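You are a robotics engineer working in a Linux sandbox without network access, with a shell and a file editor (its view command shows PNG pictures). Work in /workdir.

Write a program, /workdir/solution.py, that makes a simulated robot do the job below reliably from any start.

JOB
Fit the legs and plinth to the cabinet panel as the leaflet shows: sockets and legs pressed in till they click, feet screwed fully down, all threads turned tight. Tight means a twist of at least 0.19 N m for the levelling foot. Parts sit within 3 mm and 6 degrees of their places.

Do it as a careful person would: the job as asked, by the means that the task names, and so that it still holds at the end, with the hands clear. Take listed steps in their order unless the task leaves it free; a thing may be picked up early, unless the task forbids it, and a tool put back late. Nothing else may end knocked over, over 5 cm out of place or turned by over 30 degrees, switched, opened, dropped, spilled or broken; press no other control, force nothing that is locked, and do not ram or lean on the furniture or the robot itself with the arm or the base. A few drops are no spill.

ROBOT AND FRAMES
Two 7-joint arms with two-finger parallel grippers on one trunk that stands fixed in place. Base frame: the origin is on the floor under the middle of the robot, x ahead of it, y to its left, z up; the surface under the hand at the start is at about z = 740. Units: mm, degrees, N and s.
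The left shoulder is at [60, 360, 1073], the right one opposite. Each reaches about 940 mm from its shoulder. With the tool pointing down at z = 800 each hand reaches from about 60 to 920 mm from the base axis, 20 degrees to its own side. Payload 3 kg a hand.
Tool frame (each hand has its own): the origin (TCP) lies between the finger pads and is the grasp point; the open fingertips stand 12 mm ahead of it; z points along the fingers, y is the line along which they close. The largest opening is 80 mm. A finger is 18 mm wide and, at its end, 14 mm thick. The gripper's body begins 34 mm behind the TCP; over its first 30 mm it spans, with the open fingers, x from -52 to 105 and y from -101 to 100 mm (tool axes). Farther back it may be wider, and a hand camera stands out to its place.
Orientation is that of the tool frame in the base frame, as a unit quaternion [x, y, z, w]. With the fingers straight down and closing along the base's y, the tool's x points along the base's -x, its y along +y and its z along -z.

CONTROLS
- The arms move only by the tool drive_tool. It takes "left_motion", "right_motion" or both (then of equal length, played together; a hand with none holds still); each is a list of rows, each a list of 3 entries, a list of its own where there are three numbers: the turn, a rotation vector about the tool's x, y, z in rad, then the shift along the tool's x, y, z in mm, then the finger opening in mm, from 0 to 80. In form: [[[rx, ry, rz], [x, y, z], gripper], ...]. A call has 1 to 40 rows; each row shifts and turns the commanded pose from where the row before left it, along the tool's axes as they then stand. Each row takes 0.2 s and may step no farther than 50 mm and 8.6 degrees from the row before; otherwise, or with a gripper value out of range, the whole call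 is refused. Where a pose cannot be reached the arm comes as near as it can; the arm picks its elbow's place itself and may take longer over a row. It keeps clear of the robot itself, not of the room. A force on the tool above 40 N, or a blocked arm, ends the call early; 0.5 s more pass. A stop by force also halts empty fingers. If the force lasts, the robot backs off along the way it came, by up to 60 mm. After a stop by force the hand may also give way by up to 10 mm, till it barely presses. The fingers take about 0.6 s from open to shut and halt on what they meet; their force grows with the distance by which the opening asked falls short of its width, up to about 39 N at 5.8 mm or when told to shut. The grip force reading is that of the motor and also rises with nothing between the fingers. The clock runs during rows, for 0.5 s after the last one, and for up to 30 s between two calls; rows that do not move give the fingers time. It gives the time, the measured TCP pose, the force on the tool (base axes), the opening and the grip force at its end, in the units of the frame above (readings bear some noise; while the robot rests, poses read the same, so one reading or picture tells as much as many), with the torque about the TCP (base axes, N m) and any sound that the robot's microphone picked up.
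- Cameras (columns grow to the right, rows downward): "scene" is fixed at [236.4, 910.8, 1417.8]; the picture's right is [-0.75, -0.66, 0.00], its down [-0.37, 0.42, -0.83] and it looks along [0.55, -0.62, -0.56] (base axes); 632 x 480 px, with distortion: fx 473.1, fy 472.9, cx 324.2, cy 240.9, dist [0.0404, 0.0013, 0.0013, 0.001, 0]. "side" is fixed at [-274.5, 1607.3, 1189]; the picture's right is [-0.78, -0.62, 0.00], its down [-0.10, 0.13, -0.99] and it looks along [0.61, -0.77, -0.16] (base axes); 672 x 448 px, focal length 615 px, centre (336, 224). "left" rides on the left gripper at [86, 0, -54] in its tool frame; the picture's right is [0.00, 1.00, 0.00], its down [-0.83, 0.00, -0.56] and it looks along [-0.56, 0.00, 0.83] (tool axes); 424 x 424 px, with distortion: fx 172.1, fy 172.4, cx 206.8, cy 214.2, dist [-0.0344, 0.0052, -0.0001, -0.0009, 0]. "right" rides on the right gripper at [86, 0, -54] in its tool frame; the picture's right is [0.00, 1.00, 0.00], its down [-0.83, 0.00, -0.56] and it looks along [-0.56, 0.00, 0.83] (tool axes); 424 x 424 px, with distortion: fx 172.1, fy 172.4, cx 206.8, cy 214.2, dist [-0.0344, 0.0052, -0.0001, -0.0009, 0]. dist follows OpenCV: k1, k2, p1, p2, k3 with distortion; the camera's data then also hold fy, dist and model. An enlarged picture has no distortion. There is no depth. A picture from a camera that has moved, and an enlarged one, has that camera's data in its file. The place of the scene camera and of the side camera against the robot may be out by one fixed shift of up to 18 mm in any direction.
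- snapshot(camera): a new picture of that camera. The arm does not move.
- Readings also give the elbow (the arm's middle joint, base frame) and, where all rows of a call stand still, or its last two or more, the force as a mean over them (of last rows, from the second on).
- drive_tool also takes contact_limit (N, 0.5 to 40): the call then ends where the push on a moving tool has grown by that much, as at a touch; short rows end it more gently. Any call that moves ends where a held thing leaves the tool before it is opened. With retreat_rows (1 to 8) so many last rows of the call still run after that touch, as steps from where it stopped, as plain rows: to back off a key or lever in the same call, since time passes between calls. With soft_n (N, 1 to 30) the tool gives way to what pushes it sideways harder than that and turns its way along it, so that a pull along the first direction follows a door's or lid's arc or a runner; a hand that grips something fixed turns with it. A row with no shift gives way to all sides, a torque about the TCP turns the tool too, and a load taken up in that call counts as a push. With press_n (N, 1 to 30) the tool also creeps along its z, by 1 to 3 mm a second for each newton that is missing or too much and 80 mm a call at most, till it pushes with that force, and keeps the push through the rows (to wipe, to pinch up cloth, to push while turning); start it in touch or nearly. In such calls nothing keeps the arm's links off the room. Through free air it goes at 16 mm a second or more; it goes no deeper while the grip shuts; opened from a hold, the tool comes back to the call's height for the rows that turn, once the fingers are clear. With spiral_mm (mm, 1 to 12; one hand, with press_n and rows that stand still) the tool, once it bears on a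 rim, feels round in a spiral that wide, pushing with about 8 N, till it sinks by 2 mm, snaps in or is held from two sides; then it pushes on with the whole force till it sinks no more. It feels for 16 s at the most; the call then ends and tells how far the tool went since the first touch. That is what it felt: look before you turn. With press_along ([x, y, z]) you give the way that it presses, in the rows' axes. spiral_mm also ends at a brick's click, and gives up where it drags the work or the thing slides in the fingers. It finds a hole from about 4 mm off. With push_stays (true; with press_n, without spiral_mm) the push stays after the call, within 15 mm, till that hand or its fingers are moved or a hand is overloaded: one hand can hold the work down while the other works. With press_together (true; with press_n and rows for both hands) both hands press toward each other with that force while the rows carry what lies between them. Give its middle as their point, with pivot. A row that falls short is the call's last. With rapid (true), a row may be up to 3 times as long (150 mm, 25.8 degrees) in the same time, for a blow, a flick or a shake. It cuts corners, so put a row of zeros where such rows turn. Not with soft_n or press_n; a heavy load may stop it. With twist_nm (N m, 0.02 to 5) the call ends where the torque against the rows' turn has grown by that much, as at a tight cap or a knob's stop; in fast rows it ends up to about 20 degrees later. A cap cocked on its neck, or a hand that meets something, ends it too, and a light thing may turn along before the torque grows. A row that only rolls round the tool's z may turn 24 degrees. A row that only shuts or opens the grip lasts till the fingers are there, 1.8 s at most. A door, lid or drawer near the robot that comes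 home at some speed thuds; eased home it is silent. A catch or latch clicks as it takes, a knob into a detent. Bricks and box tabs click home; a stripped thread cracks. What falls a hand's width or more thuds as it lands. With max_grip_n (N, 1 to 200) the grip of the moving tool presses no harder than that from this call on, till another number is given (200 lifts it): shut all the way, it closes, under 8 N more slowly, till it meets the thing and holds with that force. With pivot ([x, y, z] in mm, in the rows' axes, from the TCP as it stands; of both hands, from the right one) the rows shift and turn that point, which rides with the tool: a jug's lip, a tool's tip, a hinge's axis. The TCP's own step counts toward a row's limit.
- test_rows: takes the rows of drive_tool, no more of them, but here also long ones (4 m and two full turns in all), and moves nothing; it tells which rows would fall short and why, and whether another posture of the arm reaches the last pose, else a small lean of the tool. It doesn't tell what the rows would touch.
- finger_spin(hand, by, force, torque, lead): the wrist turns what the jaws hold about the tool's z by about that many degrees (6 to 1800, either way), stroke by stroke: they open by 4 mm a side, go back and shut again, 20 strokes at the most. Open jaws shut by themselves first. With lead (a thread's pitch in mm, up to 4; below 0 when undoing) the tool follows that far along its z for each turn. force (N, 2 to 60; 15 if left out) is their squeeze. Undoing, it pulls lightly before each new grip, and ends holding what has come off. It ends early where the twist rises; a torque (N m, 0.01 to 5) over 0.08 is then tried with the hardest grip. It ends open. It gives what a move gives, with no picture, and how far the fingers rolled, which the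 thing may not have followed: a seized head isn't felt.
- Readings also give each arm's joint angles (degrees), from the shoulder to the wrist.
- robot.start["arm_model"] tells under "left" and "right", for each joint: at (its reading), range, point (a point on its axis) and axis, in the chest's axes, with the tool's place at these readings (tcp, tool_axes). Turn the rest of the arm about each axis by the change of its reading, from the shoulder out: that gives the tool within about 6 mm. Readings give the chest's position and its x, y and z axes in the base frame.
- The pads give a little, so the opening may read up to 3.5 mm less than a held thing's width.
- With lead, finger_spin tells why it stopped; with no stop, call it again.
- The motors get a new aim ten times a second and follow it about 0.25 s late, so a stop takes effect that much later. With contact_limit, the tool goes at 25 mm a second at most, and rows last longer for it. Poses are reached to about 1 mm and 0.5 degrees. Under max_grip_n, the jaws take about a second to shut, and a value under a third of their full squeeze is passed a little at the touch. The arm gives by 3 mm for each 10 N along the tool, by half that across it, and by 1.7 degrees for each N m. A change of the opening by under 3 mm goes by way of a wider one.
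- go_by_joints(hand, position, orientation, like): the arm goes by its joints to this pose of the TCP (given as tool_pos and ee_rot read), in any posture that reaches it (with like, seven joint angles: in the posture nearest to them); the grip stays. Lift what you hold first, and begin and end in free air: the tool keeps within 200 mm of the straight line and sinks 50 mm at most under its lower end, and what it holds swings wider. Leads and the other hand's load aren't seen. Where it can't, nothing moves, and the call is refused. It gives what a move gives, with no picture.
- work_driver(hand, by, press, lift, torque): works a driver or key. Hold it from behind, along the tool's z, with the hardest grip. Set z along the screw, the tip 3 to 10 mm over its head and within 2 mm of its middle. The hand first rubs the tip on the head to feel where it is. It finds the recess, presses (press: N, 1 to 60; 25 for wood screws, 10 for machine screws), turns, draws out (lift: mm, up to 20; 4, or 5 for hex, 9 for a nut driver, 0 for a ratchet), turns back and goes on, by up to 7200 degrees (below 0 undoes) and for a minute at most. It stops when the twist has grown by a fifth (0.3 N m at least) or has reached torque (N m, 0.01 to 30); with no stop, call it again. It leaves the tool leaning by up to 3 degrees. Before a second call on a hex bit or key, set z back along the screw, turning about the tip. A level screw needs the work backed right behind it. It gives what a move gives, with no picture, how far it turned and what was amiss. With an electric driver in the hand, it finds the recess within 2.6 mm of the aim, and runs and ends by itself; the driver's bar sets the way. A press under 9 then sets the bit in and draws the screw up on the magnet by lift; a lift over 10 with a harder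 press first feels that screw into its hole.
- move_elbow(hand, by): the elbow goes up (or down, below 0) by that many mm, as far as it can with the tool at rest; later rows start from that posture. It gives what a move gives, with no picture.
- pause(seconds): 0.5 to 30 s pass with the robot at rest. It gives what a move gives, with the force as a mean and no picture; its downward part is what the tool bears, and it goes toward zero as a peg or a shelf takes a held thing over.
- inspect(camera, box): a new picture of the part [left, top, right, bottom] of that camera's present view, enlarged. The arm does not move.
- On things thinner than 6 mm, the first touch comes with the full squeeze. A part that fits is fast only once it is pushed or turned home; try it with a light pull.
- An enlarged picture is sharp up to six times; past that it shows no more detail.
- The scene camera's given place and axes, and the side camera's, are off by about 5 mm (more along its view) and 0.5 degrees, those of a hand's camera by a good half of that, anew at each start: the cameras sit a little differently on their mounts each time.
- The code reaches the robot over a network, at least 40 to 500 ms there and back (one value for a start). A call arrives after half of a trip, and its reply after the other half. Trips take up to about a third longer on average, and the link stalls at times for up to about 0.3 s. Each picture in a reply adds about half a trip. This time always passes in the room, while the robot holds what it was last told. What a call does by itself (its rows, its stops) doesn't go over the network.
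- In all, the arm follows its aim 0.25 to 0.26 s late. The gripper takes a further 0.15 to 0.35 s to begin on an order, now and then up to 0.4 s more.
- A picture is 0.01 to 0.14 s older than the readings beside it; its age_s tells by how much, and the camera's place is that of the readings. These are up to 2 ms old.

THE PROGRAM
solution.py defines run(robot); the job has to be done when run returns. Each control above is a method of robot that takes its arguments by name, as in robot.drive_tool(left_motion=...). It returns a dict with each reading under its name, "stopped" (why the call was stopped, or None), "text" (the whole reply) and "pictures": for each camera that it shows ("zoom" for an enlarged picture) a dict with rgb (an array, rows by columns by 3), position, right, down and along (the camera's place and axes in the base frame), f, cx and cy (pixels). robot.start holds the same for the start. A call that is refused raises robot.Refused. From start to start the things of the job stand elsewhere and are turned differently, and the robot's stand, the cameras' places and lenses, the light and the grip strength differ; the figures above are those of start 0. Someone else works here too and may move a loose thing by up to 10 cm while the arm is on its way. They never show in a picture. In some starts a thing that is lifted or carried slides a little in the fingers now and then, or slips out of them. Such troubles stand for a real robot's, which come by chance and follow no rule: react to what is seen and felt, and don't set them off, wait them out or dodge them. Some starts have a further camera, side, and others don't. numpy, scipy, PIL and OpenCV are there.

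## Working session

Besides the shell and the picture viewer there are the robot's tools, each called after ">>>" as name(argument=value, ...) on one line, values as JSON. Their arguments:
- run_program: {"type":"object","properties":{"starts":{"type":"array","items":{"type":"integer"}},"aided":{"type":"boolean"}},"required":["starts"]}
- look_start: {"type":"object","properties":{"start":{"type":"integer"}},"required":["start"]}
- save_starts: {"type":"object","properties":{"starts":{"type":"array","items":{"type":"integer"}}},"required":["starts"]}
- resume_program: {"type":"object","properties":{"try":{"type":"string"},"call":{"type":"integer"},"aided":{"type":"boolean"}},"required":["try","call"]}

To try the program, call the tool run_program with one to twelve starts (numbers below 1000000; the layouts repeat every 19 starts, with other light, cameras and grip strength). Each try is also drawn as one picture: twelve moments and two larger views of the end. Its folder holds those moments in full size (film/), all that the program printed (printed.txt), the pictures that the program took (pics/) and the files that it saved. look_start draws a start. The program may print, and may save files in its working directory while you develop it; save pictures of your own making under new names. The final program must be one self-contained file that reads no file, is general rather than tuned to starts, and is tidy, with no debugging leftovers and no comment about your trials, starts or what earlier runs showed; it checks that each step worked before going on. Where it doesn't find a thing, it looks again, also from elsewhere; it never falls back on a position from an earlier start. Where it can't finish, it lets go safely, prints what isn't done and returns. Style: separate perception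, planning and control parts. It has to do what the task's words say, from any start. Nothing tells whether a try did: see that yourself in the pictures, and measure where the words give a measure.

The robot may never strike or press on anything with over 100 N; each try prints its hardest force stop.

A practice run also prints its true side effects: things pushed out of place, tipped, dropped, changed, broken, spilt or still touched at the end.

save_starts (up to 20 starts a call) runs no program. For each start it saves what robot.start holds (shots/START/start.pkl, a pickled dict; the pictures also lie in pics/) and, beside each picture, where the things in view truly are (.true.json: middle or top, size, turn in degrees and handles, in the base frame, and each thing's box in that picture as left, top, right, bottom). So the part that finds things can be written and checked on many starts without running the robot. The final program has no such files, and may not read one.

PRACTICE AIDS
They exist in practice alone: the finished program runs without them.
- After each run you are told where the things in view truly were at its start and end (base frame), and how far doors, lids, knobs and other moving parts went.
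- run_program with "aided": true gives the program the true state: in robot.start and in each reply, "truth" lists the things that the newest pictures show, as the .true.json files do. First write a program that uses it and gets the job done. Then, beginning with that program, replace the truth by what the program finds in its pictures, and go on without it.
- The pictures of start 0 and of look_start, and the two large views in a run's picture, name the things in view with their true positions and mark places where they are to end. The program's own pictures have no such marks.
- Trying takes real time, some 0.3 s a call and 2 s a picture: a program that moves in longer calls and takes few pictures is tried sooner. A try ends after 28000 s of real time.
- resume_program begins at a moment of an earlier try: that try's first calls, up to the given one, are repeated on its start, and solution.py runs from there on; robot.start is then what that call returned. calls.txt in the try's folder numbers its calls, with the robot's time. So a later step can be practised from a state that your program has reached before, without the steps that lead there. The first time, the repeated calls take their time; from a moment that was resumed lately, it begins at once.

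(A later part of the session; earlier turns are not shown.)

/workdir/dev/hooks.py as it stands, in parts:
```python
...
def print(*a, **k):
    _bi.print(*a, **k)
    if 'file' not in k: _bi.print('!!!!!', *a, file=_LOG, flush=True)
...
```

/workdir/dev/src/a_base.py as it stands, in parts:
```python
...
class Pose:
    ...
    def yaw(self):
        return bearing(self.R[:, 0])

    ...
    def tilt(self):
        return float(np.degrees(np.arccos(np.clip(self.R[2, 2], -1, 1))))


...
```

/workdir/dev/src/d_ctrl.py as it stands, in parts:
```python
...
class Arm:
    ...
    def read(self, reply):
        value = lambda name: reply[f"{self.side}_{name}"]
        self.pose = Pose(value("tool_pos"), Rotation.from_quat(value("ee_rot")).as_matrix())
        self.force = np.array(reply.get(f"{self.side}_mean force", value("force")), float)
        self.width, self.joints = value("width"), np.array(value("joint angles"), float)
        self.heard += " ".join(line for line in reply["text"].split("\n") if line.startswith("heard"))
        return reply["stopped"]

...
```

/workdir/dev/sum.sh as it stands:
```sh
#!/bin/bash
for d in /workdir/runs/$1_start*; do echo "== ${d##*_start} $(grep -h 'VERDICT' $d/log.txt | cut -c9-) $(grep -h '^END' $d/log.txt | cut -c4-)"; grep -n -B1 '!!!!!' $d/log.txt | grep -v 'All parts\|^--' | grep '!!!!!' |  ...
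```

```bash
cd /workdir; ls runs/031_start132; ls runs/031_start132/pics | tail -5; cat runs/031_start132/printed.txt | tail; bash dev/sum.sh 031; for s in 130 131 132 133 134 135 136 137 138 139 140 141; do echo == $s; awk '/===== the plinth/{f=1} f' runs/031_start$s/log.txt | grep "locate clip\|watch" | cut -c1-170 | sed -n '1,2p;$p'; done
```

```text
calls.txt
film
film.png
fits.pkl
log.txt
pics
printed.txt
solution.py
states.pkl
views.pkl
569_zoom.png
574_zoom.json
574_zoom.png
578_scene.json
578_scene.png
clip 4: the fingers met something on their way to the clip
All parts are fitted.
== 130 socket:4 1.2 tube:4 1.4 clip:2 0.8 foot:4 1.5 cabinet_plinth:1 1.8 clip yaws [0, 1]  call 551 clock 1665.0 cpu 169
145:!!!!! socket 2: the left arm did not get through
== 131 socket:4 1.2 tube:4 1.1 clip:2 0.6 foot:4 1.9 cabinet_plinth:1 1.7 clip yaws [-3, -3]  call 545 clock 1780.0 cpu 195
== 132 socket:4 1.4 tube:4 1.4 clip:2 2.2 foot:4 2.3 cabinet_plinth:1 3.0 clip yaws [3, 2]  call 524 clock 1539.4 cpu 182
323:!!!!! clip 4: the fingers met something on their way to the clip
== 133 socket:4 1.1 tube:4 1.1 clip:2 0.8 foot:4 1.0 cabinet_plinth:1 0.6 clip yaws [0, -1]  call 504 clock 1632.5 cpu 165
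== 134 socket:4 1.3 tube:4 1.3 clip:2 1.2 foot:4 1.5 cabinet_plinth:1 1.4 clip yaws [-2, -2]  call 701 clock 2180.6 cpu 254
215:!!!!! socket 4: the socket did not go in
263:!!!!! socket 4: the socket did not go in
286:!!!!! socket 4: the socket is not where it was expected
393:!!!!! leg 4: the leg slipped out of the fingers
== 135 socket:4 1.8 tube:4 1.8 clip:2 1.4 foot:4 1.9 cabinet_plinth:1 0.4 clip yaws [0, 0]  call 524 clock 1530.0 cpu 181
347:!!!!! foot 3: the foot is not where it was expected
== 136 socket:4 1.0 tube:4 0.9 clip:2 0.9 foot:4 1.0 cabinet_plinth:1 1.0 clip yaws [0, 0]  call 604 clock 1822.1 cpu 255
39:!!!!! the first socket: the socket slipped out of the fingers
210:!!!!! socket 4: the socket slipped out of the fingers
436:!!!!! foot 3: the foot is not where it was expected
== 137 socket:4 0.3 tube:4 1.0 clip:2 1.0 foot:4 1.1 cabinet_plinth:1 1.4 clip yaws [0, 0]  call 467 clock 1556.1 cpu 151
== 138 socket:4 1.4 tube:4 2.1 clip:2 2.2 foot:4 2.2 cabinet_plinth:1 0.2 clip yaws [-1, -1]  call 570 clock 1666.4 cpu 190
64:!!!!! moving the panel: the foot is not where it was expected
== 139 socket:4 0.9 tube:4 0.9 clip:2 1.4 foot:4 1.1 cabinet_plinth:1 1.1 clip yaws [0, 0]  call 530 clock 1661.1 cpu 219
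298:!!!!! clip 3: the clip is not where it was expected
== 140 socket:4 1.0 tube:4 0.9 clip:2 1.2 foot:4 1.1 cabinet_plinth:1 1.3 clip yaws [0, 0]  call 497 clock 1672.5 cpu 187
== 141 socket:4 1.0 tube:4 1.0 clip:2 1.0 foot:4 1.1 cabinet_plinth:1 1.0 clip yaws [0, 0]  call 503 clock 1516.0 cpu 156
== 130
 523   locate clip [793.56 126.19 805.92] d[-4.33 -3.47  0.  ] yaw-91.2 dang0.3 tilt0.0 q0.48 est-true [ 0.4   0.19 -0.08] yaw 0.8 truetilt 0
 525   locate clip [583.75 133.28 805.92] d[-4.18  0.17  0.  ] yaw-91.0 dang0.0 tilt0.0 q0.46 est-true [ 0.61  0.28 -0.08] yaw 1.0 truetilt 0
   watch [687.11  86.79 898.71] [-0.1   0.03  0.79] [-0.03 -0.49  0.  ] est-true [-0.19 -0.25  0.71] yaw 0.1 truetilt 0
== 131
 507   locate clip [798.87 124.22 805.97] d[-1.74 -1.26  0.  ] yaw-91.3 dang1.2 tilt0.0 q0.44 est-true [-0.32  0.23 -0.03] yaw 1.7 truetilt 0
 509   locate clip [588.41 134.83 805.97] d[-2.4   0.12  0.  ] yaw-85.6 dang6.9 tilt0.0 q0.48 est-true [-0.97 -0.15 -0.03] yaw -0.6 truetilt 0
   watch [690.69  86.65 898.25] [-0.66  0.05  0.28] [0.   0.23 0.  ] est-true [0.55 0.64 0.25] yaw 0.1 truetilt 0
== 132
 496   locate clip [794.01 133.91 805.78] d[-0.18  2.54  0.  ] yaw-91.4 dang1.3 tilt0.0 q0.43 est-true [-1.19  0.91 -0.22] yaw -1.4 truetilt 0
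 498   locate clip [583.99 131.56 805.78] d[-0.2  -0.13  0.  ] yaw-89.2 dang0.9 tilt0.0 q0.48 est-true [-0.9  -0.44 -0.22] yaw 0.8 truetilt 0
   watch [690.37  89.76 898.53] [0.89 0.02 0.76] [ 0.   -0.47 -0.  ] est-true [-1.09  0.76  0.54] yaw -0.4 truetilt 0
== 133
 466   locate clip [793.32 132.14 805.94] d[-2.4  -1.67  0.  ] yaw-90.2 dang2.5 tilt0.0 q0.47 est-true [ 0.29  0.14 -0.06] yaw 0.8 truetilt 0
 468   locate clip [584.56 125.16 805.94] d[-1.34 -0.16  0.  ] yaw-91.7 dang4.0 tilt0.0 q0.52 est-true [ 0.32  0.17 -0.06] yaw 1.3 truetilt 0
   watch [690.82  85.6  898.  ] [0.62 0.03 0.07] [-0.    0.03 -0.  ] est-true [ 0.68 -0.4   0.  ] yaw -0.0 truetilt 0
== 134
 663   locate clip [792.77 129.31 806.06] d[-3.82 -5.29  0.  ] yaw-98.0 dang7.1 tilt0.0 q0.47 est-true [-0.34 -0.61  0.06] yaw 1.0 truetilt 0
 673   locate clip [793.34 130.86 806.06] d[-3.26 -3.75  0.  ] yaw-92.0 dang1.2 tilt0.0 q0.49 est-true [-0.94 -0.14  0.06] yaw -0.0 truetilt 0
   watch [686.14  91.72 899.31] [-0.43  0.04  1.25] [0.   0.39 0.  ] est-true [-0.23  0.72  1.31] yaw -0.1 truetilt 0
== 135
 496   locate clip [795.66 123.98 805.61] d[-2.82 -1.62  0.  ] yaw-92.1 dang0.3 tilt0.0 q0.47 est-true [-0.64 -0.02 -0.39] yaw 0.9 truetilt 0
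 498   locate clip [585.6  132.23 805.61] d[-2.98 -0.1   0.  ] yaw-91.0 dang0.9 tilt0.0 q0.49 est-true [-0.53  0.23 -0.39] yaw 1.0 truetilt 0
   watch [688.68  85.14 897.84] [-0.26  0.    0.24] [ 0.   -0.12  0.  ] est-true [-0.06  0.13 -0.16] yaw -0.3 truetilt 0
== 136
 576   locate clip [796.16 129.91 806.06] d[-2.52 -1.16  0.  ] yaw-90.7 dang0.3 tilt0.0 q0.49 est-true [-0.94  0.91  0.06] yaw 1.3 truetilt 0
 578   locate clip [586.2  132.4  806.06] d[-2.48 -0.2   0.  ] yaw-90.4 dang0.1 tilt0.0 q0.51 est-true [-0.85  0.4   0.06] yaw 0.6 truetilt 0
   watch [690.57  88.16 897.9 ] [-0.1   0.   -0.16] [ 0. -0. -0.] est-true [-0.39 -0.84 -0.1 ] yaw 0.3 truetilt 0
== 137
 439   locate clip [797.6  135.05 805.94] d[ 0.01 -1.15  0.  ] yaw-88.6 dang1.2 tilt0.0 q0.50 est-true [-0.2   0.06 -0.06] yaw 1.4 truetilt 0
 441   locate clip [586.37 135.32 805.94] d[-1.23 -0.19  0.  ] yaw-88.5 dang1.3 tilt0.0 q0.47 est-true [-0.42  0.32 -0.06] yaw 0.5 truetilt 0
   watch [692.46  92.18 898.16] [ 0.53 -0.    0.22] [-0.   -0.05 -0.  ] est-true [-0.47  1.18  0.16] yaw -0.1 truetilt 0
== 138
 530   locate clip [791.26 132.33 805.9 ] d[-2.85 -3.41  0.  ] yaw-96.9 dang6.7 tilt0.0 q0.47 est-true [-0.7   0.39 -0.1 ] yaw 1.1 truetilt 0
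 541   locate clip [792.6  134.28 805.9 ] d[-1.51 -1.46  0.  ] yaw-92.1 dang1.9 tilt0.0 q0.48 est-true [-0.7   0.28 -0.1 ] yaw 0.9 truetilt 0
   watch [687.18  92.3  899.2 ] [-0.22  0.    1.29] [-0.   0.2 -0. ] est-true [0.96 1.3  1.2 ] yaw -0.6 truetilt 0
== 139
 502   locate clip [799.49 142.31 805.94] d[-1.84 -0.31  0.  ] yaw-86.7 dang1.0 tilt0.0 q0.48 est-true [-1.04  0.32 -0.06] yaw -0.7 truetilt 0
 504   locate clip [590.11 133.87 805.94] d[-1.39 -0.37  0.  ] yaw-87.2 dang0.5 tilt0.0 q0.45 est-true [-0.5  -0.12 -0.06] yaw -1.2 truetilt 0
   watch [695.93  95.12 897.63] [-0.6   0.   -0.31] [ 0.   -0.25  0.  ] est-true [ 0.12 -0.88 -0.37] yaw 0.3 truetilt 0
== 140
 469   locate clip [796.56 130.5  805.39] d[-2.98 -4.71  0.  ] yaw-91.0 dang1.2 tilt0.0 q0.44 est-true [-0.58 -0.5  -0.61] yaw -1.0 truetilt 0
 471   locate clip [586.57 134.05 805.39] d[-2.97 -0.47  0.  ] yaw-89.6 dang0.2 tilt0.0 q0.48 est-true [-1.38  0.05 -0.61] yaw -0.6 truetilt 0
   watch [691.29  89.28 897.68] [0.46 0.   0.29] [ 0.   -0.03 -0.  ] est-true [-0.62 -0.72 -0.32] yaw 0.0 truetilt 0
== 141
 475   locate clip [795.9  135.24 805.07] d[-0.66  0.8   0.  ] yaw-90.2 dang0.4 tilt0.0 q0.46 est-true [-1.12  0.24 -0.93] yaw -1.2 truetilt 0
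 477   locate clip [585.83 136.14 805.07] d[-0.74 -0.46  0.  ] yaw-90.3 dang0.3 tilt0.0 q0.44 est-true [-1.21  1.14 -0.93] yaw -1.3 truetilt 0
   watch [690.55  92.69 897.48] [-0.14  0.    0.4 ] [-0.   -0.51  0.  ] est-true [-0.82 -0.31 -0.52] yaw -0.2 truetilt 0
```

```bash
cd /workdir; grep -n "did not go in" runs/031_start134/log.txt | head; awk '/===== socket/{f=1} f' runs/031_start134/log.txt | grep -m1 -B62 "did not go in" | cut -c1-200
```

```text
215:!!!!! socket 4: the socket did not go in
263:!!!!! socket 4: the socket did not go in
 158 l n2 [795.8 130.6 801.7] y-1 l1.4 e[-0.3  0.1 -0.4] a0.5 F[ 0.7  0.2 -0.6] w33.1 j[0,66,31,-33] 
 159 l n2 [795.8 130.6 798.7] y-1 l1.4 e[-0.3 -0.9 -0.2] a0.1 F[ 0.7  0.1 -0.5] w33.1 j[0,67,30,-34] 
 160 l n10 [795.8 130.6 784.7] y-1 l1.4 e[ 1.1 -0.5  9.1] a0.1 F[-0.3 -0.1  0.7] w33.1 j[0,67,30,-34] 7 row 8 (left hand): CONTACT
 161 l n3 [795.7 130.4 791.3] y-1 l1.4 e[ 0.7 -0.3  2. ] a0.1 F[0.2 0.8 2.4] w33.1 j[0,67,30,-34] 
 162 l n3 [795.8 130.5 788.8] y-1 l1.4 e[ 0.4 -0.4  3.4] a0.1 F[-1.8  2.7  5. ] w33.1 j[0,67,30,-34] 
 163 l n3 [795.5 130.8 786.3] y-1 l1.4 e[ 0.6 -0.7  4.2] a0.1 F[-2.9  1.3  6.8] w33.1 j[0,68,30,-34] 
 164 l n3 [795.2 131.  784.2] y-1 l1.4 e[ 0.8 -0.7  5.7] a0.2 F[-1.5  1.7  9.3] w33.1 j[0,68,30,-34] 
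 165 l n3 [795.  131.2 783. ] y-1 l1.4 e[ 1.  -1.   6.6] a0.2 F[-2.8  2.  11.4] w33.1 j[0,68,30,-34] 
 166 l n3 [794.7 131.4 780.5] y-1 l1.4 e[ 1.4 -1.1  8.6] a0.3 F[-2.6  0.8 14.2] w33.1 j[0,68,30,-34] 
 167 l n3 [794.4 131.5 778. ] y-1 l1.4 e[ 1.7 -1.2 10.6] a0.2 F[-3.8  1.2 16.8] w33.1 j[0,68,30,-34] 
 168 l n3 [793.9 131.7 775.5] y-1 l1.4 e[ 1.8 -1.3  9.4] a0.6 F[ 0.2 -0.6 14.2] w33.1 j[0,68,30,-34]  heard: snap
 169 l n2 [795.7 130.4 784.9] y-1 l1.4 e[ 0.1 -0.1 -0.1] a0.2 F[ 2.3 -0.4 -0.1] w33.1 j[0,68,30,-34] 
 170 l n2 [795.7 130.4 784.9] y-1 l1.4 e[-0.8 -0.6 -0.2] a0.3 F[0.7 0.5 0.1] w56.4 j[0,68,30,-33] 
 171 l n3 [795.6 129.7 812.9] y-1 l1.4 e[-0.3 -1.2  0. ] a0.3 F[-0.5  0.3  0.1] w56.4 j[0,65,30,-32] 
 172 l n2 [795.2 130.9 814.4] y-1 l0.0 e[ 0.1 -0.9  0.4] a0.2 F[ 0.   0.7 -0.6] w56.4 j[-1,65,31,-32] 
 173 l n2 [795.2 130.9 814.4] y-1 l0.0 e[-0.  -0.9  0.2] a0.2 F[ 0.  -0.1 -0. ] w12.3 j[-1,65,31,-32] 
 174 l n28 [795.2 130.9 781.7] y-1 l0.0 e[ 0.8  0.8 18.6] a0.2 F[-3.   1.4  3.3] w12.2 j[0,66,30,-32] 25 row 24 (left hand): CONTACT
 175 l n4 [795.2 130.9 845.3] y-1 l0.0 e[ 0.2  0.  -1.2] a0.2 F[ 0.1  0.2 -0.9] w12.3 j[-1,62,31,-30] 
===== socket 4 call 175 clock 417.7 cpu 64
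   PICK left socket [860. 430. 768.] final
 176 l n15 [858.6 429.9 836.5] y90 l1.5 e[ 1.  -1.1 -2.2] a0.1 F[-0.3  0.2 -0.1] w55.4 j[-11,69,14,-14] 
 177   locate socket [862.29 430.39 788.06] d[2.29 0.39 0.  ] yaw90.6 dang0.6 tilt0.0 q0.65 est-true [-0.71  0.39  0.56] yaw 0.6 truetilt 0
 178 l n2 [861.4 430.3 816.5] y91 l1.5 e[-0.9  0.6 -0.9] a0.1 F[-0.9 -0.6  0.1] w55.4 j[-11,72,13,-14] 
 179 l n3 [861.7 430.3 805.5] y91 l1.5 e[-0.   0.2 -0.3] a0.1 F[0.3 0.6 1. ] w55.4 j[-10,74,13,-14] 
 180 l n5 [862.3 430.4 784.1] y91 l1.5 e[0.1 0.9 0.3] a0.1 F[-0.5  0.9 -0.3] w55.4 j[-10,78,13,-14] 6 
 181 l n2 [862.3 430.4 784.1] y91 l1.5 e[0.2 1.  0.7] a0.1 F[-0.2 -0.2  0.1] w33.3 j[-10,78,13,-14] 
 182 l n3 [862.3 430.4 804.1] y91 l1.5 e[ 0.9 -0.2  0.8] a0.1 F[-0.3  0.8  0.7] w33.3 j[-10,75,13,-14] 
 183   locate_held socket [862.39 429.72 808.24] d[-0.73  0.44 -0.32] yaw90.6 dang0.6 tilt0.9 q0.69 est-true [-0.31  0.75 -0.26] yaw 0.6 truetilt 1
 184 l n31 [586.2 133.8 865.6] y-1 l0.1 e[-0.9  1.4  0. ] a0.4 F[-0.7 -1.  -0.3] w32.7 j[-18,29,41,-29] 4 
 185   locate_held socket [584.47 133.89 864.09] d[ 0.07 -1.31 -5.17] yaw-1.1 dang0.5 tilt0.4 q0.43 est-true [-7.63 -1.21  6.59] yaw -0.1 truetilt 0
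 186   locate hole pair [585.27 135.2  758.06] d[0.02 1.4  0.  ] yaw179.2 dang0.0 tilt0.0 q0.96 
 187 l n6 [586.1 136.5 822.8] y-1 l0.5 e[ 0.6 -0.1 -0.1] a0.3 F[ 0.9  0.2 -0.6] w32.7 j[-15,34,37,-35] 
 188 l n2 [586.1 136.5 812.8] y-1 l0.5 e[ 1.  -0.1  0.5] a0.4 F[ 0.4  0.8 -0.5] w32.7 j[-14,35,36,-36] 
 189 l n2 [586.1 136.5 806.8] y-1 l0.5 e[-0.9  0.3  0.3] a0.4 F[ 0.5 -0.4  0.7] w32.7 j[-14,36,36,-37] 
 190 l n2 [586.1 136.5 803.8] y-1 l0.5 e[ 0.3 -0.4  3.3] a0.3 F[-2.6  0.7  7. ] w32.7 j[-14,36,36,-37] 
 191 l n10 [586.1 136.5 789.8] y-1 l0.5 e[ 0.7 -0.5 17.3] a0.4 F[0.1 0.4 0.4] w32.7 j[-14,36,35,-37] 7 row 4 (left hand): CONTACT
 192 l n3 [586.2 136.4 804.6] y-1 l0.5 e[ 0.1 -0.2  2.5] a0.5 F[ 1.4 -0.5  4.4] w32.7 j[-14,36,35,-37] 
 193 l n3 [586.4 136.4 802.1] y-1 l0.5 e[ 0.1 -0.4  5. ] a0.2 F[-3.7  1.8 11.8] w32.7 j[-13,36,35,-37] 
 194 l n2 [586.5 136.  811.1] y-1 l0.5 e[-0.5 -0.3 -0.3] a0.4 F[ 0.2 -0.4  0.2] w32.7 j[-14,35,36,-36] 
 195 l n2 [587.4 136.5 803.8] y-1 l0.5 e[ 1.  -0.4  3.1] a0.4 F[-1.5  0.   7. ] w32.7 j[-13,36,35,-36] 
 196 l n10 [587.4 136.5 789.8] y-1 l0.5 e[ 1.2 -0.  17.2] a0.4 F[-0.3  0.2  1. ] w32.7 j[-13,36,35,-36] 7 row 3 (left hand): CONTACT
 197 l n3 [587.6 136.4 804.5] y-1 l0.5 e[ 0.3 -0.1  2.2] a0.4 F[ 0.4 -0.1  4.3] w32.7 j[-13,36,35,-36] 
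 198 l n3 [587.7 136.4 802. ] y-1 l0.5 e[ 0.3 -0.2  4.7] a0.3 F[-3.6  2.  11.7] w32.7 j[-13,36,35,-36] 
 199 l n2 [588.  136.2 810.7] y-1 l0.5 e[-0.4  0.9 -0.2] a0.3 F[ 0.   0.2 -0.5] w32.7 j[-14,35,35,-36] 
 200 l n2 [584.8 136.5 803.8] y-1 l0.5 e[0.9 0.2 2.9] a0.4 F[0.5 0.9 6.6] w32.7 j[-13,36,35,-36] 
 201 l n10 [584.8 136.5 789.8] y-1 l0.5 e[ 0.5  0.3 16.9] a0.4 F[-0.5  0.  -0.1] w32.7 j[-13,35,35,-36] 7 row 4 (left hand): CONTACT
 202 l n3 [585.  136.6 804.2] y-1 l0.5 e[-0.4 -0.3  2.6] a0.4 F[0.1 1.  4.4] w32.7 j[-13,35,35,-36] 
 203 l n3 [585.  136.7 801.7] y-1 l0.5 e[-0.2 -0.4  5. ] a0.3 F[-2.3  0.4 11.3] w32.7 j[-13,35,35,-36] 
 204 l n2 [584.8 136.3 810.7] y-1 l0.5 e[-0.8  0.7 -0.3] a0.3 F[-0.1 -0.5  0.6] w32.7 j[-13,35,35,-36] 
 205 l n2 [586.1 137.8 803.8] y-1 l0.5 e[-0.7  0.4  2.9] a0.4 F[-1.3 -0.2  5.9] w32.7 j[-13,35,34,-36] 
 206 l n10 [586.1 137.8 789.8] y-1 l0.5 e[-0.8 -0.  16.9] a0.3 F[ 0.1 -0.6 -0.3] w32.7 j[-13,35,34,-36] 7 row 4 (left hand): CONTACT
 207 l n3 [585.9 137.8 804.2] y-1 l0.5 e[-0.4 -0.   2.5] a0.3 F[-2.3  1.2  7.2] w32.7 j[-13,35,34,-36] 
 208 l n3 [585.6 138.  802.3] y-1 l0.5 e[-0.  -0.3  4.4] a0.3 F[-2.5  1.7  9.8] w32.7 j[-13,35,34,-36] 
 209 l n3 [585.3 138.2 801.2] y-1 l0.5 e[ 0.3 -0.5  5.5] a0.4 F[-0.6  0.8 12.2] w32.7 j[-13,35,34,-36] 
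 210 l n2 [585.6 137.7 810.7] y-1 l0.5 e[-1.1  0.6 -1. ] a0.3 F[-0.7  0.2  0.6] w32.7 j[-13,35,35,-35] 
 211 l n2 [586.1 135.2 803.8] y-1 l0.5 e[-1.   0.6  2.7] a0.4 F[-1.4  1.1  6.9] w32.7 j[-12,35,34,-36] 
 212 l n10 [586.1 135.2 789.8] y-1 l0.5 e[-0.7 -0.3 16.9] a0.3 F[-0.7 -0.5  0.1] w32.7 j[-12,35,34,-36] 7 row 3 (left hand): CONTACT
 213 l n3 [585.7 135.3 804.2] y-1 l0.5 e[-0.1 -0.2  2.5] a0.4 F[-1.7  0.9  4.8] w32.7 j[-12,35,34,-36] 
 214 l n3 [585.5 135.4 801.7] y-1 l0.5 e[ 0.1 -0.4  4.9] a0.4 F[-0.8  1.6  8.8] w32.7 j[-12,35,34,-36] 
 215 l n3 [585.4 135.6 800.3] y-1 l0.5 e[ 0.2 -0.8  6.3] a0.4 F[-2.7  2.3 13.6] w32.7 j[-12,35,34,-36] 
 216 l n2 [585.6 134.8 810.6] y-1 l0.5 e[-1.7 -0.6 -0.5] a0.3 F[ 0.3 -0.3 -1. ] w32.7 j[-12,35,34,-35] 
 217 l n4 [585.6 134.8 841.6] y-1 l0.5 e[-1.3 -0.6 -1.6] a0.3 F[ 1.3 -1.1 -0.5] w32.7 j[-14,31,37,-32] 
!!!!! socket 4: the socket did not go in
```

```bash
cd /workdir; cat dev/showfits.py; cat dev/off.py; python dev/showfits.py 031_start134 183 185; grep -n "locate_held" runs/031_start134/log.txt | sed -n 5,14p | cut -c1-200;  sed -n 215,300p runs/031_start134/log.txt | grep -v "^ *[0-9]* [lr] n[23] " | cut -c1-260
```

```text
"""showfits.py RUN n1 n2 ... : overlay logged fits on their pictures"""
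exec(open('/workdir/dev/off.py').read())
import pickle
def fits(run):
    f=open(f'{run}/fits.pkl','rb'); L=[]
    while True:
        try: L.append(pickle.load(f))
        except EOFError: return L
SH={s.name:s for s in (SOCKET,LEG,CLIP,FOOT,PLINTH,PANEL,HOLE_PAIR,HOLE)}
def viewof(run,fit):
    best=None
    for f in glob.glob(f'{run}/pics/*.json'):
        if 'true' in f or 'scene' in f or 'side' in f: continue
        d=json.load(open(f)); dist=np.linalg.norm(np.array(d['position'])-fit['cam'][0])
        if dist<12:
            v=loadview(f[:-5]+'.png',width=fit['width']); v.camera=Pose(*fit['cam'])
            off=np.linalg.norm(v.project(fit['guess'][0])-212)
            c=(round(dist/3),off)
            if best is None or c<best[0]: best=c,v,f
    return best[1]
if __name__=='__main__':
    run=glob.glob(f'/workdir/runs/{sys.argv[1]}*')[0]; ns=[int(a) for a in sys.argv[2:]]
    ims=[overlay(viewof(run,f),[(SH[f['shape']],Pose(*f['pose']))],scale=1,step=1.5) for f in fits(run) if f['n'] in ns]
    tile(ims,min(3,len(ims)))
import sys,glob,json,os,time
import numpy as np, cv2
np.set_printoptions(suppress=True,precision=2,linewidth=200)
_src=''.join(open(f).read() for f in sorted(glob.glob('/workdir/dev/src/[a-y]_*.py')))
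exec(compile(_src,'sol','exec'),globals())
CAM=Pose([86,0,-54],np.array([[0,1,0],[-.827,0,-.562],[-.562,0,.827]]).T)
def loadview(f,mount=None,width=80):
    d=json.load(open(f[:-4]+'.json')); d['rgb']=cv2.imread(f)[:,:,::-1]
    g=Pose(d['position'],np.array([d['right'],d['down'],d['along']]).T)
    return View(d,g*CAM.inverse(),width,mount)
def pics(run,kind): return [f for f in sorted(glob.glob(f'{run}/pics/*_{kind}.png'),key=lambda f:int(os.path.basename(f).split('_')[0])) if not os.path.basename(f).startswith('000')]
def truth(s):
    seen={}
    for f in glob.glob(f'/workdir/shots/{s%19}/pics/*.true.json'):
        for t in json.load(open(f))['things']: seen[(t['name'],tuple(t['centre']))]=t
    return list(seen.values())
def overlay(view,items,scale=2,gamma=0.6,step=2.0):
    im=cv2.resize((255*(view.rgb/255)**gamma).astype(np.uint8)[:,:,::-1],None,fx=scale,fy=scale,interpolation=cv2.INTER_CUBIC).copy()
    for shape,pose in items:
        _,px,_=project_outline(shape,pose,view,step)
        for u in px: cv2.circle(im,tuple(int(v) for v in np.round(((u+.5)*scale-.5)*16)),14,(0,0,255),-1,cv2.LINE_AA,4)
    return im
def tile(ims,cols,out='/tmp/m.jpg'):
    ims=list(ims)
    while len(ims)%cols: ims.append(ims[0]*0)
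    cv2.imwrite(out,np.vstack([np.hstack(ims[i:i+cols]) for i in range(0,len(ims),cols)]),[cv2.IMWRITE_JPEG_QUALITY,90])
STARTS=(0,1,2,4,5,6,8,11,12,14,15,17)
109: 117   locate_held socket [797.97 275.87 867.53] d[-0.82  0.58 -0.23] yaw-0.4 dang0.3 tilt0.2 q0.65 est-true [-0.04  0.93  0.03] yaw 0.6 truetilt 0
147: 152   locate_held socket [776.53 430.39 806.43] d[-1.08  0.24 -1.63] yaw90.5 dang1.0 tilt1.0 q0.67 est-true [-1.13  0.35 -0.07] yaw 0.5 truetilt 1
149: 154   locate_held socket [796.85 133.14 867.52] d[ 0.01  0.65 -1.74] yaw-0.2 dang1.4 tilt1.3 q0.66 est-true [-0.25  0.69  0.03] yaw 0.8 truetilt 1
180: 183   locate_held socket [862.39 429.72 808.24] d[-0.73  0.44 -0.32] yaw90.6 dang0.6 tilt0.9 q0.69 est-true [-0.31  0.75 -0.26] yaw 0.6 truetilt 1
182: 185   locate_held socket [584.47 133.89 864.09] d[ 0.07 -1.31 -5.17] yaw-1.1 dang0.5 tilt0.4 q0.43 est-true [-7.63 -1.21  6.59] yaw -0.1 truetilt 0
230: 239   locate_held socket [586.67 132.59 870.27] d[-0.63  0.37  0.79] yaw-1.0 dang0.5 tilt0.4 q0.41 est-true [-2.23  7.51  6.77] yaw 0.0 truetilt 1
313: 330   locate_held socket [743.34 767.47 797.82] d[-0.73  0.26 -0.53] yaw98.3 dang0.9 tilt25.2 q0.72 est-true [-1.    0.59  0.27] yaw 0.3 truetilt 25
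315: 333   locate_held socket [580.88 135.4  868.68] d[-0.07  0.58 -0.48] yaw-0.2 dang1.0 tilt0.2 q0.68 est-true [-0.17  0.42  0.18] yaw 0.8 truetilt 0
344: 360   locate_held leg [614.98 531.94 887.51] d[ 1.24  0.48 -0.45] yaw5.3 dang5.1 tilt1.1 q0.60 est-true [1.03 0.24 0.02] yaw 5.3 truetilt 1
346: 362   locate_held leg [792.87 132.15 985.97] d[-1.11  0.01 -0.38] yaw-5.7 dang5.0 tilt0.2 q0.68 est-true [ 0.13  0.12 -0.53] yaw 0.3 truetilt 1
!!!!! socket 4: the socket did not go in
 218 l n9 [585.6 134.8 961.6] y-1 l0.5 e[-0.6 -0.8  0.9] a0.3 F[-0.5 -0.1 -0.9] w32.7 j[-23,17,48,-17] 
 219 l n9 [ 657.   195.7 1034.1] y-0 l0.0 e[-1.  -1.  -0.6] a0.5 F[-0.5  0.  -0.3] w32.7 j[-26,19,45,-16] 4 
 220   locate panel [691.43 192.91 758.06] d[ 0.3  -2.81  0.  ] yaw179.1 dang0.1 tilt0.0 q0.71 est-true [-0.57 -2.09  0.06] yaw 0.1 truetilt 0
   TRUTH panel[692,195,749]y179t0 clip[588,-37,749]y-70t0 clip[590,-133,749]y-101t0 plinth[732,-207,816]y-90t0 socket[588,277,768]y-1t0 tube[613,530,806]y-90t0 foot[630,669,762]y-82t0 socket[799,272,768]y179t0 tube[689,530,806]y-90t0 foot[687,-21,762]y-90t0 so
 222 l n19 [680. 450. 990.] y-40 l0.0 e[ 1.1 -0.7 -0.1] a0.5 F[-0.3  0.1 -0.5] w32.7 j[-51,26,48,-22] 4 
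 224 l n13 [780. 310. 990.] y-40 l0.0 e[ 0.  -1.1 -0.5] a0.2 F[-0.1  0.3 -1.7] w32.7 j[-26,43,42,-29] 4 
 226 l n15 [700. 130. 990.] y-40 l0.0 e[-2.4  0.6  0.4] a0.4 F[-0.4 -0.2  0.1] w32.7 j[-18,36,48,-29] 4 
 229 l n42 [ 600.  700. 1040.] y-40 l0.1 e[0.8 1.9 1.9] a0.3 F[ 0.5 -0.4 -0.2] w32.7 j[-72,24,46,-19] 4 
 230 r n13 [680. -90. 990.] y-40 l0.0 e[ 0.6 -1.6  1.2] a0.4 F[-0.1  1.2  0.1] w79.9 j[20,27,4,-2] 
 232 r n6 [ 760. -190.  990.] y-40 l0.0 e[-1.   0.7 -0.4] a0.3 F[-0.4 -0.2 -0.4] w79.9 j[13,35,1,0] 
 234 r n6 [ 640. -200.  990.] y-40 l0.0 e[-1.  -1.1  0.2] a0.4 F[-0.4  0.7 -0.6] w79.9 j[14,14,2,0] 
   stock plinth[ 733 -211  886]y0t0 leg[838 530 868]y0t0 leg[764 530 868]y0t0 leg[688 530 868]y0t0 leg[612 528 868]y0t0 clip[585 -30 758]y-72t0 clip[ 592 -127  758]y-104t0 foot[815 -23 784]y0t0 foot[ 898 -105  784]y0t0 foot[686 -22 784]y0t0 foot[630 669 784]y0
 236 r n11 [ 690. -480. 1040.] y-0 l0.0 e[-0.4 -1.4 -0.6] a0.5 F[-0.2  0.8  1.3] w79.9 j[-6,18,-6,1] 
 238 l n43 [586.7 131.8 870.8] y-91 l0.5 e[ 1.9 -0.4  0.2] a0.2 F[ 0.7 -0.3 -0.2] w32.7 j[-29,35,54,-42] 4 
 239   locate_held socket [586.67 132.59 870.27] d[-0.63  0.37  0.79] yaw-1.0 dang0.5 tilt0.4 q0.41 est-true [-2.23  7.51  6.77] yaw 0.0 truetilt 1
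 240   locate hole pair [585.24 134.24 758.06] d[-0.19  1.61  0.  ] yaw179.1 dang0.0 tilt0.0 q0.94 
 241 l n6 [587.2 133.1 822. ] y-91 l0.4 e[ 0.3 -0.6 -0.7] a0.4 F[-0.2 -0.7  0.3] w32.7 j[-24,40,48,-47] 
 245 l n10 [587.2 133.1 789. ] y-91 l0.4 e[ 0.7 -0.1 17.4] a0.4 F[ 0.7 -0.1  1. ] w32.7 j[-23,42,46,-48] 7 row 4 (left hand): CONTACT
 250 l n10 [588.5 133.1 789. ] y-91 l0.4 e[-0.5  0.3 17.2] a0.5 F[-1.6  0.4  1.2] w32.7 j[-23,42,46,-47] 7 row 3 (left hand): CONTACT
 255 l n10 [585.9 133.1 789. ] y-91 l0.4 e[ 1.5 -0.7 17.3] a0.3 F[-0.7 -0.3 -0.9] w32.7 j[-22,41,45,-48] 7 row 3 (left hand): CONTACT
 262 l n10 [587.2 134.4 789. ] y-91 l0.4 e[-0.9 -1.1 17.3] a0.2 F[0.  0.  2.3] w32.7 j[-22,41,45,-47] 7 row 3 (left hand): CONTACT
 267 l n10 [587.2 131.8 789. ] y-91 l0.4 e[ 0.   0.3 17.1] a0.3 F[ 0.3 -0.2  0.8] w32.7 j[-22,41,45,-47] 7 row 3 (left hand): CONTACT
 271 l n4 [587.4 132.1 841. ] y-91 l0.4 e[-0.7  1.  -0.6] a0.2 F[ 0.4 -1.1 -0.7] w32.7 j[-25,37,48,-43] 
!!!!! socket 4: the socket did not go in
 272 l n9 [587.4 132.1 961. ] y-91 l0.4 e[1.1 0.4 0.6] a0.2 F[0.7 0.  0.2] w32.7 j[-36,25,62,-29] 
 273 l n14 [ 657.1  194.5 1034.1] y-0 l0.0 e[0.6 0.6 0.6] a0.2 F[ 0.4 -0.6 -0.4] w32.7 j[-22,18,42,-14] 4 
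 274   locate panel [690.86 193.87 758.06] d[-0.37 -0.66  0.  ] yaw179.1 dang0.0 tilt0.0 q0.69 est-true [-1.14 -1.13  0.06] yaw 0.1 truetilt 0
 276 l n46 [692.  788.9 809.8] y-89 l0.4 e[-1.   1.8  0.6] a0.4 F[ 0.8  0.6 -0.9] w32.7 j[-56,65,35,-37] 4 
 279 l n20 [692.  788.9 774.8] y-89 l0.4 e[ 0.1 -1.7 16.8] a0.4 F[ 1.  -0.3  0.5] w32.7 j[-55,66,34,-38] 3 row 10 (left hand): CONTACT
 281 l n4 [691.7 788.6 836.1] y-89 l0.4 e[ 0.  -1.2 -0.7] a0.4 F[-0.5 -0.7 -0.3] w56.1 j[-56,62,36,-36] 
   TRUTH panel[692,195,749]y179t0 clip[588,-37,749]y-70t0 clip[590,-133,749]y-101t0 plinth[732,-207,816]y-90t0 socket[588,277,768]y-1t0 tube[613,530,806]y-90t0 foot[630,669,762]y-82t0 socket[799,272,767]y179t0 tube[689,530,806]y-90t0 foot[687,-21,762]y-90t0 so
 283 l n19 [ 660.  520. 1020.] y0 l0.0 e[ 0.1 -0.5  0.7] a0.6 F[-0.8  0.1  0.1] w80.0 j[-49,18,37,-13] 
 285 l n7 [ 760.  380. 1020.] y-0 l0.0 e[-0.3 -0.9 -0.9] a0.3 F[-0.7  0.7  0.3] w80.0 j[-30,35,37,-22] 
 287 l n8 [ 680.  200. 1020.] y-0 l0.0 e[-0.9  1.8  1.3] a0.1 F[0.5 0.  0.6] w80.0 j[-24,24,43,-18] 
 289 l n15 [ 600.  700. 1040.] y-0 l0.0 e[ 1.8 -0.7 -2. ] a0.2 F[ 0.9 -0.3  0.1] w80.0 j[-59,20,30,-11] 
 290 r n14 [ 660.  -20. 1020.] y-0 l0.0 e[-0.7 -1.  -4.2] a0.5 F[-0.1  0.1 -0.4] w79.9 j[23,28,8,-5] 
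 292 r n6 [ 740. -120. 1020.] y-0 l0.0 e[ 0.2  1.6 -1.1] a0.3 F[-0.8  0.3 -0.2] w79.9 j[15,34,6,-4] 
 294 r n6 [ 620. -130. 1020.] y-0 l0.0 e[-1.6 -3.2 -2.2] a0.1 F[ 1.   0.3 -0.1] w79.9 j[15,12,7,-2] 
   stock plinth[ 733 -211  886]y0t0 leg[838 530 868]y0t0 leg[764 530 868]y0t0 leg[688 530 868]y0t0 leg[612 528 868]y0t0 clip[585 -30 758]y-72t0 clip[ 592 -127  758]y-104t0 foot[815 -23 784]y0t0 foot[ 898 -105  784]y0t0 foot[686 -22 784]y0t0 foot[630 669 784]y0
   PICK left socket [690. 788. 761.] final
 296 r n11 [ 690. -480. 1040.] y-0 l0.0 e[-1.4 -2.5  1.3] a0.1 F[ 0.9 -0.4  0.4] w79.9 j[-6,17,-6,2] 
 297 l n19 [690.2 788.4 829.1] y90 l0.0 e[ 1.7  1.3 -0.9] a0.5 F[-0.7 -0.4  0.6] w55.9 j[-42,58,12,-11] 
 298   locate socket [683.75 795.7  781.06] d[-6.44  7.25  0.  ] yaw92.9 dang2.6 tilt0.0 q0.02 est-true [-71.25  27.7    0.56] yaw -5.1 truetilt 25
!!!!! socket 4: the socket is not where it was expected
 299 l n9 [691.  789.1 948.6] y90 l0.2 e[-0.8 -0.3  1.1] a0.1 F[ 0.  -0.1  0.8] w55.9 j[-42,48,12,-9] 
 300 l n18 [ 656.8  193.9 1034.1] y-0 l0.0 e[ 0.2 -1.7 -0.6] a0.3 F[ 0.3 -0.9 -0.1] w55.9 j[-23,19,42,-14] 
 301   locate panel [690.65 193.88 758.06] d[-0.21  0.    0.  ] yaw179.0 dang0.0 tilt0.0 q0.66 est-true [-1.35 -1.12  0.06] yaw 0.0 truetilt 0
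   TRUTH panel[692,195,749]y179t0 clip[588,-37,749]y-70t0 clip[590,-133,749]y-101t0 plinth[732,-207,816]y-90t0 socket[588,277,768]y-1t0 tube[613,530,806]y-90t0 foot[630,669,762]y-82t0 socket[799,272,767]y179t0 tube[689,530,806]y-90t0 foot[687,-21,762]y-90t0 so
 303 l n12 [680. 590. 990.] y40 l0.0 e[2.1 0.6 0.3] a0.3 F[ 0.6 -1.   0.7] w80.1 j[-42,26,25,-13] 
 305 l n7 [780. 450. 990.] y40 l0.0 e[-1.2 -2.1  0. ] a0.2 F[-0.9 -0.1  0.6] w80.1 j[-25,38,24,-16] 
 307 l n6 [700. 270. 990.] y40 l0.0 e[-1.4 -0.7 -0.1] a0.2 F[ 0.   0.1 -0.5] w80.1 j[-19,24,30,-14] 
 309 l n14 [ 600.  700. 1040.] y0 l0.0 e[-0.5 -0.7  0.8] a0.6 F[0.5 1.5 0.4] w80.1 j[-53,18,24,-8] 
 310 r n16 [680.  50. 990.] y40 l0.0 e[2.1 2.7 1.5] a0.4 F[-0.2  0.3  0.2] w79.9 j[26,42,12,-9] 
 312 r n6 [760. -50. 990.] y40 l0.0 e[ 1.  -0.2 -0.4] a0.1 F[0.4 0.  0.1] w79.9 j[18,47,10,-8] 
 314 r n6 [640. -60. 990.] y40 l0.0 e[-0.9 -0.2  0.5] a0.3 F[0.4 0.7 0.3] w79.9 j[16,23,13,-6] 
   STRAYS socket [749. 751. 760.] [794. 883. 760.]
 316 r n14 [ 690. -480. 1040.] y0 l0.0 e[0.3 1.6 2.3] a0.3 F[-0.2  0.3 -0.5] w79.9 j[-7,18,-5,2] 
 317 l n12 [686.5 826.6 962.2] y-50 l22.0 e[-1.7 -1.  -2. ] a0.3 F[ 0.8 -0.4  0.2] w80.1 j[-58,56,30,-3] 
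```

View /tmp/m.jpg

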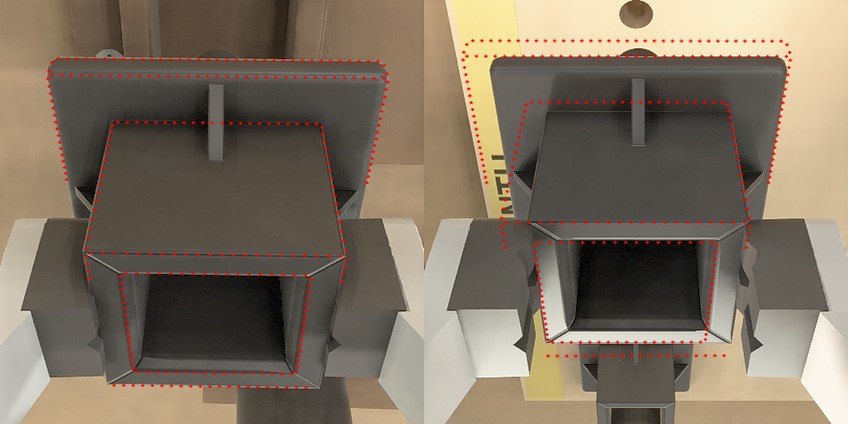

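```bash
cd /workdir; cat > dev/held_set.py <<'EOF'
import re,glob,numpy as np
rows=[]
for run in sorted(glob.glob('/workdir/runs/02[5-9]_*')+glob.glob('/workdir/runs/03*_*')):
    try: L=open(run+'/log.txt').read().split('\n')
    except: continue
    for l in L:
        m=re.match(r'\s*(\d+)\s+locate_held (\w+) \[(.*?)\] d\[(.*?)\] yaw(\S+) dang(\S+) tilt(\S+) q(\S+) est-true \[(.*?)\] yaw (\S+) truetilt (\S+)',l)
        if m:
            f=lambda s:np.array(s.split(),float)
            rows.append((run.split('/')[-1],int(m[1]),m[2],f(m[4]),float(m[8]),f(m[9]),float(m[7]),float(m[11])))
if __name__=='__main__':
    np.set_printoptions(suppress=True,precision=1)
    print(len(rows))
    for s in ('socket','leg','clip','foot','plinth'):
        q=[r[4] for r in rows if r[2]==s and np.linalg.norm(r[5])<2.5]; print(s,len(q),np.percentile(q,[0,1,5,25,50]))
    for r in rows:
        if np.linalg.norm(r[5])>2.5 or np.linalg.norm(r[3]-r[5])>3.5: print(r[0],r[1],r[2],'d',r[3],'true d',r[3]-r[5],'q',r[4],'tilt',r[6],r[7], 'BAD' if np.linalg.norm(r[5])>2.5 else '')
EOF
python dev/held_set.py
```

```text
947
socket 269 [0.5 0.6 0.6 0.7 0.7]
leg 252 [0.5 0.5 0.6 0.6 0.7]
clip 127 [0.5 0.5 0.5 0.5 0.6]
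foot 248 [0.6 0.6 0.6 0.7 0.7]
plinth 25 [0.5 0.5 0.5 0.6 0.7]
026_start0 408 foot d [-0.4 -0.2 -5.2] true d [-0.7 -0.5 -5.3] q 0.71 tilt 0.6 0.0 
026_start103 46 socket d [ 0.1  0.1 -6.3] true d [-0.   1.  -5.1] q 0.67 tilt 1.2 3.0 
026_start107 148 socket d [-0.4  0.5 -6.7] true d [-0.9 -0.3 -6.6] q 0.67 tilt 1.6 2.0 
026_start107 178 socket d [-0.9  0.7 -6.2] true d [-1.3  0.2 -5.9] q 0.65 tilt 1.7 2.0 
026_start107 336 leg d [ -0.3  -0.1 -22.7] true d [ -0.8  -0.9 -21.6] q 0.65 tilt 19.7 20.0 
026_start119 98 socket d [-0.9  1.1 -8.7] true d [-1.8  1.1 -8.8] q 0.75 tilt 0.8 1.0 
026_start120 253 leg d [-0.1  0.6  0.1] true d [-0.7 -0.3 -2.5] q 0.8 tilt 0.8 1.0 BAD
026_start122 218 leg d [ -1.2  -0.9 -19.5] true d [ -2.   -1.6 -20.9] q 0.63 tilt 15.0 16.0 
026_start122 320 leg d [0.3 0.1 0. ] true d [-0.3 -0.6 -2.5] q 0.75 tilt 0.5 0.0 BAD
026_start122 343 leg d [1.  0.3 0.4] true d [ 0.1 -0.2 -2.5] q 0.79 tilt 1.3 0.0 BAD
026_start123 145 socket d [ 0.4  0.6 -6.8] true d [ 0.3  1.6 -6.8] q 0.69 tilt 1.6 2.0 
027_start0 253 leg d [ 0.8  0.4 -3.3] true d [ 0.3  0.1 -3.6] q 0.57 tilt 0.8 1.0 
027_start107 193 socket d [  0.2  -0.6 -10.4] true d [  0.4  -1.1 -10.5] q 0.76 tilt 1.1 1.0 
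027_start107 344 leg d [ 1.   0.6 -0.4] true d [ 1.6  0.2 -4. ] q 0.5 tilt 0.8 0.0 BAD
027_start107 346 leg d [ 0.8  0.1 -3.9] true d [ 0.6 -0.4 -4. ] q 0.73 tilt 0.3 0.0 
027_start118 203 leg d [ 1.8 -0.1 -0.3] true d [-0.9 -0.3  0.6] q 0.6 tilt 0.8 0.0 BAD
027_start118 205 leg d [ 0.3 -0.1 -0. ] true d [-2.1 -0.1  1.2] q 0.64 tilt 0.3 1.0 BAD
027_start118 463 plinth d [1.5 0.4 0.2] true d [-1.2 -0.1  0.3] q 0.71 tilt 0.3 0.0 BAD
027_start119 195 leg d [2.  0.6 0.5] true d [-0.1 -0.3 -0.7] q 0.62 tilt 1.6 0.0 BAD
027_start119 216 leg d [2.  0.6 0.5] true d [-0.5  0.1 -1.1] q 0.62 tilt 1.9 0.0 BAD
027_start119 239 leg d [-0.   0.3  0.3] true d [-0.6  0.3 -2.3] q 0.76 tilt 0.7 0.0 BAD
027_start122 47 socket d [ 0.7  1.  -4.4] true d [ 0.2  0.8 -4.3] q 0.74 tilt 0.5 1.0 
027_start122 172 socket d [-0.9  0.8 -6.2] true d [-1.5  0.1 -5.8] q 0.77 tilt 0.7 1.0 
027_start122 242 leg d [1.9 0.8 0.5] true d [-0.7 -0.2 -0.8] q 0.52 tilt 1.0 1.0 BAD
027_start122 331 foot d [ -0.5   0.7 -11.8] true d [ -1.    0.  -11.7] q 0.63 tilt 0.4 0.0 
027_start123 129 socket d [-0.9  0.6 -3.9] true d [ 0.1  0.2 -3.9] q 0.69 tilt 0.3 0.0 
027_start123 194 socket d [ 1.1  0.2 -6.8] true d [ 1.2 -0.1 -5.3] q 0.52 tilt 0.6 4.0 
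027_start9 454 plinth d [  1.   -0.  -17.9] true d [ -1.4  -0.1 -17.4] q 0.74 tilt 1.5 0.0 BAD
028_start124 756 plinth d [ 1.5 -0.6  0.1] true d [-0.9 -0.3  1.4] q 0.54 tilt 0.4 0.0 BAD
028_start128 292 leg d [-0.6  0.5 -0.1] true d [-1.3 -0.2 -2.5] q 0.65 tilt 0.6 1.0 BAD
028_start129 92 socket d [  0.3  -0.6 -13.3] true d [ -0.5  -0.3 -13. ] q 0.76 tilt 0.3 0.0 
028_start129 383 plinth d [ 2.   0.9 -0.3] true d [-0.7 -0.2  0.5] q 0.78 tilt 0.8 0.0 BAD
028_start129 621 plinth d [ 2.   1.1 -0.1] true d [-0.4  0.   0.2] q 0.82 tilt 0.6 0.0 BAD
030_start9 489 plinth d [  1.    0.2 -17.4] true d [  8.    0.3 -23.6] q 0.52 tilt 0.5 6.0 BAD
031_start131 239 leg d [ -0.9  -0.2 -15.6] true d [ -0.9  -0.7 -19.5] q 0.42 tilt 1.1 0.0 BAD
031_start133 487 plinth d [ 2.   0.2 -0.1] true d [-0.8  0.4  0.7] q 0.62 tilt 0.1 0.0 BAD
031_start134 185 socket d [ 0.1 -1.3 -5.2] true d [  7.7  -0.1 -11.8] q 0.43 tilt 0.4 0.0 BAD
031_start134 239 socket d [-0.6  0.4  0.8] true d [ 1.6 -7.1 -6. ] q 0.41 tilt 0.4 1.0 BAD
031_start134 457 leg d [ -0.3   0.5 -15.8] true d [  0.4   0.1 -17.4] q 0.57 tilt 0.4 0.0 
031_start136 531 plinth d [ 2.   0.2 -0.3] true d [-3.1  0.1  0.1] q 0.7 tilt 0.7 0.0 BAD
031_start136 587 plinth d [ 1.   0.1 -2.4] true d [-1.8  0.4 -0.9] q 0.66 tilt 0.3 0.0 BAD
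031_start137 450 plinth d [ 2.  -0.3  0.1] true d [-1.8  0.3 -0. ] q 0.69 tilt 0.1 0.0 BAD
031_start138 142 socket d [ 0.3  0.3 -3.1] true d [ 0.  -0.1 -3.7] q 0.65 tilt 0.1 0.0 
031_start138 485 plinth d [ 1.   0.2 -0.1] true d [-1.5  0.2  0.3] q 0.58 tilt 0.6 0.0 BAD
031_start140 101 socket d [ -0.5   0.  -10.4] true d [ 0.  -0.3 -9.7] q 0.66 tilt 1.6 1.0 
031_start141 231 leg d [ -0.4   0.3 -16.2] true d [ -0.4  -0.8 -16.9] q 0.45 tilt 0.5 1.0 
031_start141 263 leg d [ -0.7   0.2 -14.5] true d [  0.2  -0.4 -17.8] q 0.4 tilt 1.3 0.0 BAD
```

```bash
cd /workdir; ls runs/031_start132/pics | tail -12; python - <<'EOF'
import cv2,numpy as np
a=[cv2.imread(f'/workdir/runs/031_start132/pics/{n}_zoom.png') for n in (569,574)]
cv2.imwrite('/tmp/m.jpg',cv2.resize(np.hstack(a),None,fx=1.5,fy=1.5,interpolation=cv2.INTER_CUBIC))
EOF
```

```text
559_zoom.json
559_zoom.png
562_zoom.json
562_zoom.png
566_zoom.json
566_zoom.png
569_zoom.json
569_zoom.png
574_zoom.json
574_zoom.png
578_scene.json
578_scene.png
```

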